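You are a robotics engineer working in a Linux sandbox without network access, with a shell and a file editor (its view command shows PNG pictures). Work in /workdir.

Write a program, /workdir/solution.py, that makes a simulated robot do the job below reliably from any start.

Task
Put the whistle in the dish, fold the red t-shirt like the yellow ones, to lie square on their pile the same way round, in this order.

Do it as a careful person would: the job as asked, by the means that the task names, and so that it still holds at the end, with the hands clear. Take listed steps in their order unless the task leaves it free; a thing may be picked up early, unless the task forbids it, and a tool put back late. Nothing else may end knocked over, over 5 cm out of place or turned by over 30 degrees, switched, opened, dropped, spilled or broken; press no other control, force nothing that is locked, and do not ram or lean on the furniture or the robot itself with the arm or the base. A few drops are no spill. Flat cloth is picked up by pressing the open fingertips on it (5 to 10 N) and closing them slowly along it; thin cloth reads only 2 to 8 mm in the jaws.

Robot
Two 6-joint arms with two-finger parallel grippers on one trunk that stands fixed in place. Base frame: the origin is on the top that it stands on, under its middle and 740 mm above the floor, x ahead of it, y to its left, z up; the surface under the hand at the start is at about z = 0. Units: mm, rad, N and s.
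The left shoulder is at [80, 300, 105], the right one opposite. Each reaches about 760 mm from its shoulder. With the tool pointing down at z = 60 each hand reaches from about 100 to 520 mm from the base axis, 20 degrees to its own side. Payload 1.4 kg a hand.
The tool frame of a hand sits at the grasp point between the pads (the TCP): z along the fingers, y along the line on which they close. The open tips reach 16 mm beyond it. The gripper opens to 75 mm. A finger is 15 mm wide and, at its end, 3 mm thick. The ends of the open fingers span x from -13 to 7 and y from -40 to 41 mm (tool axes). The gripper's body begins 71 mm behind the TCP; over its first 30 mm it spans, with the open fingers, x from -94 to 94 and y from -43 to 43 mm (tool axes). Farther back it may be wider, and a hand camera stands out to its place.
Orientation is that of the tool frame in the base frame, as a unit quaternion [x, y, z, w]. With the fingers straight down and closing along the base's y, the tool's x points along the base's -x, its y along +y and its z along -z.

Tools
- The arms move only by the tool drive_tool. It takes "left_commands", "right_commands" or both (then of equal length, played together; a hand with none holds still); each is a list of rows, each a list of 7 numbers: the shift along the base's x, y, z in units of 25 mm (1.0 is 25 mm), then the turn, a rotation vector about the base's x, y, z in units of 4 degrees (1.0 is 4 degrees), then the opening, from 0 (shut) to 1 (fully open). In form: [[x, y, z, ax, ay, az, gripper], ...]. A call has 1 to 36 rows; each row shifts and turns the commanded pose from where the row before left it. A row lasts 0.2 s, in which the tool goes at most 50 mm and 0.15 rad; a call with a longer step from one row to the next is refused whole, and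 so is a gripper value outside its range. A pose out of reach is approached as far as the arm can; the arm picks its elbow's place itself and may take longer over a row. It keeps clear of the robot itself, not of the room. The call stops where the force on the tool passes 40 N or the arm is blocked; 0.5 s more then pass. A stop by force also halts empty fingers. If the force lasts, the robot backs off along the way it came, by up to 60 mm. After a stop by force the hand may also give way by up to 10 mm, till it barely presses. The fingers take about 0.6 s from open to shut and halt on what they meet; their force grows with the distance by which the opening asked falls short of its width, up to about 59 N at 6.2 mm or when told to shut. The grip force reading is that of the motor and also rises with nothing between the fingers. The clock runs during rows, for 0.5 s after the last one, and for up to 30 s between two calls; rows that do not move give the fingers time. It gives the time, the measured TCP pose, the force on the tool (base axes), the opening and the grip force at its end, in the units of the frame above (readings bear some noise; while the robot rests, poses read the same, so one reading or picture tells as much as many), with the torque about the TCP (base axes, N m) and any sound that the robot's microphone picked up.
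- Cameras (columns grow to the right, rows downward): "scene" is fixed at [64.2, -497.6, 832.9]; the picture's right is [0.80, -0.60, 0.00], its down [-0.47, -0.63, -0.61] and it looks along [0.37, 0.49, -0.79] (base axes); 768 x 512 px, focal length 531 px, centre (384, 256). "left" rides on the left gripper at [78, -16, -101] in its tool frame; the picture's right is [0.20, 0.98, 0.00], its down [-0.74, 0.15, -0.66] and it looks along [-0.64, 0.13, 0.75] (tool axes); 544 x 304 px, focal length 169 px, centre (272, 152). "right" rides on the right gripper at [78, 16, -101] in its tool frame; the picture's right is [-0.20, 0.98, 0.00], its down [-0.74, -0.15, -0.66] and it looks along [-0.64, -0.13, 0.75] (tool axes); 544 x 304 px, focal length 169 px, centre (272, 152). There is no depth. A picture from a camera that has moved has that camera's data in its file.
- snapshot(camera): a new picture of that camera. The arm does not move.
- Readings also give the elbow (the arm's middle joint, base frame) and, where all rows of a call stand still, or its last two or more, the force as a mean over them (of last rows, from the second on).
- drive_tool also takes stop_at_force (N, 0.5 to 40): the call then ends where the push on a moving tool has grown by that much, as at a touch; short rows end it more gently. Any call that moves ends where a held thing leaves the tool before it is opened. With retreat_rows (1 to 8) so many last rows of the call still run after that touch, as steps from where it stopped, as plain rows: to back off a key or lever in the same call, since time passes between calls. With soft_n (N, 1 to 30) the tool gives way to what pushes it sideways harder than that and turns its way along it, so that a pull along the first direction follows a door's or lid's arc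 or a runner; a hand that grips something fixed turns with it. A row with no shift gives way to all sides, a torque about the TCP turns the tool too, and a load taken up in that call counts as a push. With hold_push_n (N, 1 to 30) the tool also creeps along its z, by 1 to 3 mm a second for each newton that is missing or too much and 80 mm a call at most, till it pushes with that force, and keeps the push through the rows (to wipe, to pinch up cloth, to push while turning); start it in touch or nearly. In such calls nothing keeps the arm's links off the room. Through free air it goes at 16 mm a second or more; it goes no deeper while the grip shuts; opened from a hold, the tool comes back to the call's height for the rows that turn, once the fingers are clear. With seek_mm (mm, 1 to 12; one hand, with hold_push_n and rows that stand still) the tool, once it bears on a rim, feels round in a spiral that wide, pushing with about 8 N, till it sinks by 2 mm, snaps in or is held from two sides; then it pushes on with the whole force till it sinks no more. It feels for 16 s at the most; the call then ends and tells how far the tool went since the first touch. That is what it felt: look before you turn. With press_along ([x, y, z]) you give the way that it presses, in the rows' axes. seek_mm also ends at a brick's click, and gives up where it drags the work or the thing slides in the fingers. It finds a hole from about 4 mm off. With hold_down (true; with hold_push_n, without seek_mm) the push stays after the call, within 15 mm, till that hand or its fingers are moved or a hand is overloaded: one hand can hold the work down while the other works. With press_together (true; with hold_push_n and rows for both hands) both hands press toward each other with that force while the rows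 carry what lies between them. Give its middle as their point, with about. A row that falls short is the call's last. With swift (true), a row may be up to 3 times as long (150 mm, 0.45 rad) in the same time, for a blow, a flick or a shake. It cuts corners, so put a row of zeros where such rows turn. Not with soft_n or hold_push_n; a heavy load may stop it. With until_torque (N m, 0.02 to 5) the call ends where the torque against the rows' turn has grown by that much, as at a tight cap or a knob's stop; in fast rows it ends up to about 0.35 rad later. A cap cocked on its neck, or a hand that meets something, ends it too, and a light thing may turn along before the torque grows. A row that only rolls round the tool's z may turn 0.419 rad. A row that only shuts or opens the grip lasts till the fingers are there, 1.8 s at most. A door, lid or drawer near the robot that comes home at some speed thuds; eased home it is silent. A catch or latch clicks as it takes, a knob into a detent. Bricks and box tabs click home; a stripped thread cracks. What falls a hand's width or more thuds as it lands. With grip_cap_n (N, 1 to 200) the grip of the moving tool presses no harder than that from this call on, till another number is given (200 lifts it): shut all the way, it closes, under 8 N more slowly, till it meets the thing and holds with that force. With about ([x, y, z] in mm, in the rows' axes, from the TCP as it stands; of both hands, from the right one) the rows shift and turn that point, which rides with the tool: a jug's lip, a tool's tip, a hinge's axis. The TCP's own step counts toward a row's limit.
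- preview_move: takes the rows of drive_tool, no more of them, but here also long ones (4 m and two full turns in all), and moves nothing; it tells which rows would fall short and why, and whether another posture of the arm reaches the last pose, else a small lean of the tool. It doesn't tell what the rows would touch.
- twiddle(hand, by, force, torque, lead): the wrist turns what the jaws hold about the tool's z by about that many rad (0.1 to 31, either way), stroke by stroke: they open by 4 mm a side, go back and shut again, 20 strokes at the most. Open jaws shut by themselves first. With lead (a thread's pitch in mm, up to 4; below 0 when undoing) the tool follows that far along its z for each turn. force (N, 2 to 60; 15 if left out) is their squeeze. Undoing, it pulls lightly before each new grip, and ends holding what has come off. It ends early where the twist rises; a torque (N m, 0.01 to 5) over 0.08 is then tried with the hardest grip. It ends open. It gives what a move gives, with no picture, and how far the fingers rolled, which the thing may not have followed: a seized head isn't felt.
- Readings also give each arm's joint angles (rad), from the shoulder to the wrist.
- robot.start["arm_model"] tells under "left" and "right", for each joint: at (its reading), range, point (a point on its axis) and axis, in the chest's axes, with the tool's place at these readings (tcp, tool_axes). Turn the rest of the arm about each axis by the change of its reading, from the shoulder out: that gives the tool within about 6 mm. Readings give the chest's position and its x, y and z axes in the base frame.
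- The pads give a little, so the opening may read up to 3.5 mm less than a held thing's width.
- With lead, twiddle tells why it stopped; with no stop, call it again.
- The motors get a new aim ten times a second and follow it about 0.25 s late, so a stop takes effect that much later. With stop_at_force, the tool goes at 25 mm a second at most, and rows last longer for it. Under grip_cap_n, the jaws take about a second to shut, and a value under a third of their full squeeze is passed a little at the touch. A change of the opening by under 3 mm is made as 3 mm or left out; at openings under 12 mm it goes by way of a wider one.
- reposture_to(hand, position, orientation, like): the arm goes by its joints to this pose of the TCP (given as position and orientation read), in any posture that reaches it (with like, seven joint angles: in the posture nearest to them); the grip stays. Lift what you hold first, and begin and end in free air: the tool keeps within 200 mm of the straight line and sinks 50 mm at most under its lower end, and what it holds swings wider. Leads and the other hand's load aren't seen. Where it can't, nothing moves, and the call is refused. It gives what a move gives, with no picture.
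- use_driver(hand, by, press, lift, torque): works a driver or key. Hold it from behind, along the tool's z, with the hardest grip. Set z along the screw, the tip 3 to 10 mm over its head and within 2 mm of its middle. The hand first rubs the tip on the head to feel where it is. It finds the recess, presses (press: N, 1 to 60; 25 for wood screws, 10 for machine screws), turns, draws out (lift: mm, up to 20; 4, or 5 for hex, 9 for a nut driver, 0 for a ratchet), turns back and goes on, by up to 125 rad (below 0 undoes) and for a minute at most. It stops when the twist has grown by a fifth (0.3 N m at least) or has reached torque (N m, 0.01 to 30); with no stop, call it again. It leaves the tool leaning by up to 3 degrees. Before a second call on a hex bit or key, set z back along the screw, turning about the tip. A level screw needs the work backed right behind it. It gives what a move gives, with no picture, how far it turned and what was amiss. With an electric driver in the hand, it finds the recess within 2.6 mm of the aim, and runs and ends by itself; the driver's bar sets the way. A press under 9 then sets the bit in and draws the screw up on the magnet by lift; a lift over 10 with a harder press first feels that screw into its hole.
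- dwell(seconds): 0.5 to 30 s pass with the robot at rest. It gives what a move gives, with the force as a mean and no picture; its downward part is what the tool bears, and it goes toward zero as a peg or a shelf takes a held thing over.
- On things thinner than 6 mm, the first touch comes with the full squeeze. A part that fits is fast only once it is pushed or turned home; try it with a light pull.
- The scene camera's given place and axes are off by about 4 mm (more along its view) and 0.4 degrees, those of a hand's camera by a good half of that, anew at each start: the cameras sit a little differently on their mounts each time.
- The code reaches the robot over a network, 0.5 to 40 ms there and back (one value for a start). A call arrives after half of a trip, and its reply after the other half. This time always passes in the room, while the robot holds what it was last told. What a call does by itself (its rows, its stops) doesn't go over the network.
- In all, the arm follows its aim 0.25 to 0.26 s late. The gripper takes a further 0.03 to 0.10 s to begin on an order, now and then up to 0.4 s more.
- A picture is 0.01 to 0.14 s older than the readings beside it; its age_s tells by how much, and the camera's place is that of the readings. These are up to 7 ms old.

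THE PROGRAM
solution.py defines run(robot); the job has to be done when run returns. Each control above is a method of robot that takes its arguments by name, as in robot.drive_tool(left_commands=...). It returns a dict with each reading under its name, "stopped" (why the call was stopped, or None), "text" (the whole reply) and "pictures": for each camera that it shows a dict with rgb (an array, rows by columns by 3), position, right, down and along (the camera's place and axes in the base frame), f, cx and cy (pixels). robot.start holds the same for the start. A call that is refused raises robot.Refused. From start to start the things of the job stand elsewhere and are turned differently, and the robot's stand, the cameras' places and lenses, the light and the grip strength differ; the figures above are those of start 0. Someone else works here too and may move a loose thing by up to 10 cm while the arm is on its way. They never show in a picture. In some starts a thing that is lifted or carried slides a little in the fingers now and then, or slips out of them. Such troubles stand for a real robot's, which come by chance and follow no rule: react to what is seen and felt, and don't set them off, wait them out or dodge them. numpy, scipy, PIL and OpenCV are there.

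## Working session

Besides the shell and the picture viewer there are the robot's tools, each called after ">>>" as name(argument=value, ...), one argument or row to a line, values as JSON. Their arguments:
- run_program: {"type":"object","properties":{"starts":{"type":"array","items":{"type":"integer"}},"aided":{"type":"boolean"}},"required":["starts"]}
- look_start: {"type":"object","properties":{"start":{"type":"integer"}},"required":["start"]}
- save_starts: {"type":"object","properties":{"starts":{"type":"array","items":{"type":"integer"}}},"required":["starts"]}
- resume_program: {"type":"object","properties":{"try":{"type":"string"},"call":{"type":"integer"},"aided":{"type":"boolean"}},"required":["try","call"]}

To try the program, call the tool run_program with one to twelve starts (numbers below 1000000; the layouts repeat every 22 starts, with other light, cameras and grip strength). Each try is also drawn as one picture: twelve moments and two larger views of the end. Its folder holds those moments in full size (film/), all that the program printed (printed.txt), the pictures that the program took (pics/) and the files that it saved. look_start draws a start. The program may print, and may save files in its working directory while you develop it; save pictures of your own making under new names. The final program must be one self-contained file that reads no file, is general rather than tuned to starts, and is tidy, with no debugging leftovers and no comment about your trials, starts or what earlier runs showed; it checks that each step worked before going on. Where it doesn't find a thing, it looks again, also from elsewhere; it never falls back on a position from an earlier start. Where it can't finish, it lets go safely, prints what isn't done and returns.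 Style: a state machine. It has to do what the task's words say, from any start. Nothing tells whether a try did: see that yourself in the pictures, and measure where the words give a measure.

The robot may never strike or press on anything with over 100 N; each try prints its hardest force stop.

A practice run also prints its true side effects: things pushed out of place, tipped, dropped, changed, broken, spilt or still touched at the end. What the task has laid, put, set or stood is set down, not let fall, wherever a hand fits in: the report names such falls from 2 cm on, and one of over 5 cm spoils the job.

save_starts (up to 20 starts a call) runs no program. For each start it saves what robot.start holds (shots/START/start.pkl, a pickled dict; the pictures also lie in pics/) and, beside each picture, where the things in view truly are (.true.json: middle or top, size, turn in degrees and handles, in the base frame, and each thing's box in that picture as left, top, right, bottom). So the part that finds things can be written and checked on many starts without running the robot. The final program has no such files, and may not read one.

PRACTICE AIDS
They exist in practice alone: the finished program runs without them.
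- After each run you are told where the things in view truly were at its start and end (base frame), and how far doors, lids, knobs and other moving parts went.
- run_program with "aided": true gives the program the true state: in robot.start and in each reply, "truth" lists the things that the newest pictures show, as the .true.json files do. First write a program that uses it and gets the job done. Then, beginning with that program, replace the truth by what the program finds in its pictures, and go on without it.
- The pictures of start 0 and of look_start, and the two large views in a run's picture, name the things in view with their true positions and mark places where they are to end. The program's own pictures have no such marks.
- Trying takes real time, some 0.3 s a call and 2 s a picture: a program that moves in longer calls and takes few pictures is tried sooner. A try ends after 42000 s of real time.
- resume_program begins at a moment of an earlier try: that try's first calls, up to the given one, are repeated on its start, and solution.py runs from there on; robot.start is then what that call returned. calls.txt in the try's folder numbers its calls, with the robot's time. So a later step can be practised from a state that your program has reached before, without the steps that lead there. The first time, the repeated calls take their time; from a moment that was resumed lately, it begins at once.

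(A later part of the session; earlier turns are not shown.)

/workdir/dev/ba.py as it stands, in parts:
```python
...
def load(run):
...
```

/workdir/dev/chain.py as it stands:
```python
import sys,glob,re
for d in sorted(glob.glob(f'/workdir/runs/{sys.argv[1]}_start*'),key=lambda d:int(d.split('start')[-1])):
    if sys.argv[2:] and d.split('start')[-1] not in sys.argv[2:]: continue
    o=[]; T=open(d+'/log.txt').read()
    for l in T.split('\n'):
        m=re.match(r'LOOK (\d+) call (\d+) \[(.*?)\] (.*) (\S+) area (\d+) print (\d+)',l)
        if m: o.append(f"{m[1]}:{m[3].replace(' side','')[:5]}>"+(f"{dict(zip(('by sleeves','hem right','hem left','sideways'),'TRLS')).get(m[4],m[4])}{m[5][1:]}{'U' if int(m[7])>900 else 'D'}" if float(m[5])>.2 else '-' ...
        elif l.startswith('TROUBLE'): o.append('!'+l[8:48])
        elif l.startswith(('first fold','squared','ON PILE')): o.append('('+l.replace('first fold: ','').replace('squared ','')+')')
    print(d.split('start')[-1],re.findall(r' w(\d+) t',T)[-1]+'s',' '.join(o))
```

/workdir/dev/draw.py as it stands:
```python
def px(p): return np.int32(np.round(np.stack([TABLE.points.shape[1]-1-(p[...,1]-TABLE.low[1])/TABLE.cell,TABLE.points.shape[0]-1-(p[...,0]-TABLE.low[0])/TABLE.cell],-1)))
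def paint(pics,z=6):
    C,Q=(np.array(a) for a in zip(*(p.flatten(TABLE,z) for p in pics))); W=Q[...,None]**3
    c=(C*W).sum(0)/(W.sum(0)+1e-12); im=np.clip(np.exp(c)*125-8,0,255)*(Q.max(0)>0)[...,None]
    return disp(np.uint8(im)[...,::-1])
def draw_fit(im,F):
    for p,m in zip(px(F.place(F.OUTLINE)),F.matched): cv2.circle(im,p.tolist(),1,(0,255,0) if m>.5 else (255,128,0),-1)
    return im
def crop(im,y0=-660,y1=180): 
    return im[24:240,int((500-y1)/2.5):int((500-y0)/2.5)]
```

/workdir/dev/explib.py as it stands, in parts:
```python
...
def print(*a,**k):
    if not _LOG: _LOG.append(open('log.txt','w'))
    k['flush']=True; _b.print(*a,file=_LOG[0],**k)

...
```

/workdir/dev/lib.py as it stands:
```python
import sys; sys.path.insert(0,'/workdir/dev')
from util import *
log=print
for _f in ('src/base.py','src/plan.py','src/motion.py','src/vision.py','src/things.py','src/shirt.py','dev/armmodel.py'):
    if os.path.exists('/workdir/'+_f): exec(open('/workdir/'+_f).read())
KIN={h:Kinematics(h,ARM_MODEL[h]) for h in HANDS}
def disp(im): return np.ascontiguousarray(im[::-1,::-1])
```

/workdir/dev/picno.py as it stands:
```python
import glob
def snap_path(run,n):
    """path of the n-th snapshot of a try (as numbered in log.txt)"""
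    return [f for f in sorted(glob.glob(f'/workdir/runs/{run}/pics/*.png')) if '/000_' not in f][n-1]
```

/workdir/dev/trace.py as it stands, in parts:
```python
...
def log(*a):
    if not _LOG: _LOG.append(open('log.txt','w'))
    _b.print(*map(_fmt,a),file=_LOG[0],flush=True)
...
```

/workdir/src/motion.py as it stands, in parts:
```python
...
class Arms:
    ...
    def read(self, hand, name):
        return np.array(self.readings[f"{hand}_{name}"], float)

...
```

```bash
cd /workdir && python3 dev/chain.py 053 | cut -c1-520
```

```text
154 4881s 1:>- 2:drag>- 3:ends>- 4:drag>- 5:ends>R.84D 6:sleev>T.77D 7:diago>L.83D 8:side>S.77U 9:first>S.69D (collar 81 hem 209 101838) 10:secon>- (<233,-227 85d 419x181> [18.02,4.26] 0.96) !stopped in row 6 (right hand): the arm w 11:secon>- (<248,-76 86d 224x212> [8.36,2.66] 0.95) !a hand is empty @lift>check_hold 12:secon>- (<249,-78 86d 222x213> [9.22,2.21] 0.95) !stopped in row 10 (right hand): the held 13:secon>- !stopped in row 9 (right hand): the held  14:secon>- !stopped in row 9 (right hand): the held  1
157 4935s 1:>- 2:drag>- 3:drag>- 4:ends>L.86D 5:side>S.81D 6:first>S.86U 7:first>S.86D (collar 77 hem 255 109662) 8:secon>- (<244,-234 83d 429x172> [11.74,3.52] 0.97) !a hand is empty @turn_over>grasp>take>ch 9:secon>- (<244,-233 83d 422x175> [11.79,1.98] 0.96) 10:half>- (<254,-120 83d 221x185> [8.18,4.15] 0.97) !the red shirt is not in sight @collar_mi 11:half>- (<257,131 78d 210x218> [56,6.37] 0.86) !stopped in row 15 (right hand): the arm  12:half>- (<258,130 78d 212x217> [52,8.03] 0.86) !stopped in row 15 (righ
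158 4589s 1:>- 2:drag>- 3:ends>L.84D 4:side>S.90U 5:first>S.86D (collar 101 hem 261 117431) 6:secon>- (<234,-228 83d 438x177> [8.80,5.39] 0.95) 7:half>- (<227,-65 83d 222x193> [6.71,7.53] 0.95) !the red shirt is not in sight @collar_mi 8:half>- (<267,266 97d 314x233> [14.44,15.38] 0.90) 9:drag>- 10:drag>- 11:ends>R.30U 12:drag>- 13:ends>T.86D 14:diago>L.75D 15:side>S.86D
160 4288s 1:>- 2:drag>- 3:drag>- 4:ends>L.33U 5:sleev>L.50D 6:side>S.75D 7:first>S.81D (collar 77 hem 228 106012) 8:secon>- (<245,-214 84d 412x178> [12.20,8.33] 0.94) !a hand is empty @turn_over>grasp>take>ch 9:secon>- (<244,-217 83d 405x182> [11.08,7.62] 0.93) !a hand is empty @turn_over>grasp>take>ch 10:secon>- (<244,-218 89d 400x179> [14.55,13.19] 0.95) 11:half>- (<230,-79 86d 228x208> [11.53,1.93] 0.95) (ON PILE <278,255 -14d 212x247> <282,243 2d 212x190> [[18.62,7.32],[-43,66],[26,-17.39],[-50,42]] [13.70,38] 
162 2893s 1:>- !a hand is empty @grasp>take>check_hold 2:>- 3:drag>- 4:ends>L.48D 5:side>S.83U 6:first>S.88D (collar 87 hem 254 110662) 7:secon>- (<238,-225 83d 426x187> [8.80,3.22] 0.96) 8:half>- (<243,-64 82d 221x205> [13.64,5.86] 0.96) (ON PILE <277,200 -15d 220x220> <280,189 -13d 217x188> [[-3.58,21],[-4.40,32],[6.04,-0.61],[-14.03,9.87]] [9.81,6.74] 0.95 True) 9:stack>-
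163 4762s 1:>- 2:drag>- 3:drag>- 4:ends>R.42U 5:sleev>T.79D 6:diago>L.70D 7:side>S.87D 8:side>S.87U 9:first>S.87D (collar 83 hem 254 112525) 10:secon>- (<246,-267 87d 427x190> [12.23,1.25] 0.96) 11:half>- (<248,-143 84d 212x208> [8.33,2.54] 0.95) !the red shirt is not in sight @collar_mi 12:half>- (<247,148 74d 178x215> [6.37,6.37] 0.91) 13:drag>- 14:drag>- 15:ends>R.83U
164 5006s 1:>- 2:drag>- 3:drag>- 4:drag>- 5:drag>- 6:ends>R.89U 7:sleev>T.74D 8:diago>L.78D 9:side>S.80D 10:side>S.87U !a hand is empty @grasp>take>check_hold 11:side>S.88U 12:first>S.86D (collar 74 hem 233 106894) 13:secon>- (<236,-266 90d 424x178> [12.23,5.56] 0.97) !a hand is empty @turn_over>grasp>take>ch 14:secon>- (<235,-269 90d 418x181> [12,4.50] 0.96) !a hand is empty @turn_over>grasp>take>ch 15:secon>- (<232,-269 91d 416x184> [13.29,6.02] 0.97) 16:half>- (<199,-158 90d 211x208> [14.50,2.00] 0.96) (ON PILE 
165 4133s 1:>- 2:drag>- 3:drag>- 4:drag>- 5:ends>T.85U 6:diago>L.88D 7:side>S.83U !a hand is empty @grasp>take>check_hold 8:side>S.84U !stopped in row 2 (left hand): the held t 9:side>S.72U 10:diago>L.68U 11:side>S.69U 12:diago>L.55D 13:side>L.31U 14:drag>- 15:ends>T.69D 16:diago>L.73D
167 4211s 1:>- 2:drag>- 3:ends>L.30D 4:drag>L.30D 5:ends>R.86D 6:sleev>T.87U 7:diago>L.70D 8:side>S.87U !a hand is empty @grasp>take>check_hold 9:side>S.84U 10:first>S.86D (collar 85 hem 257 116438) 11:secon>- (<245,-224 83d 428x178> [12.43,1.76] 0.96) 12:half>- (<280,-81 84d 202x193> [33,13.58] 0.98) 13:drag>- 14:drag>- 15:ends>T.77U
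169 3771s 1:>- 2:drag>- 3:drag>- 4:ends>S.61D 5:side>S.87U 6:first>S.83D (collar 86 hem 257 112562) 7:secon>- (<247,-236 84d 427x187> [11.60,2.20] 0.98) 8:half>- (<252,-76 82d 226x209> [10.46,2.68] 0.96) (ON PILE <271,185 -24d 215x249> <287,183 -9d 226x192> [[4.80,-1.42],[-25,53],[38,-0.32],[-58,54]] [18.18,15.65] 0.89 True) 9:stack>-
171 4152s 1:>- 2:drag>- 3:drag>- 4:ends>- 5:drag>- 6:ends>R.85D 7:sleev>T.78D 8:diago>L.71D 9:side>S.75D 10:side>S.83U 11:first>S.78D (collar 87 hem 257 110050) 12:secon>- (<236,-222 89d 420x179> [14.73,2.87] 0.98) 13:half>- (<228,-66 88d 227x206> [13.99,1.92] 0.95) (ON PILE <291,212 -11d 219x210> <298,208 -9d 213x190> [[-9.19,10.40],[0.25,17.47],[7.03,4.78],[-15.97,11.84]] [5.87,16.66] 0.92 True) 14:stack>-
174 4957s 1:>- 2:drag>- 3:ends>R.25D 4:drag>- 5:ends>R.80D 6:sleev>T.85D 7:diago>L.73D 8:side>S.82U 9:first>S.87D (collar 81 hem 258 113612) 10:secon>- (<221,-227 84d 429x173> [8.33,9.71] 0.96) 11:half>- (<216,-71 80d 216x188> [9.78,4.13] 0.97) !the red shirt is not in sight @collar_mi 12:half>- (<330,214 67d 193x215> [11.61,76] 0.92) 13:drag>- 14:drag>- 15:ends>L.81U
```

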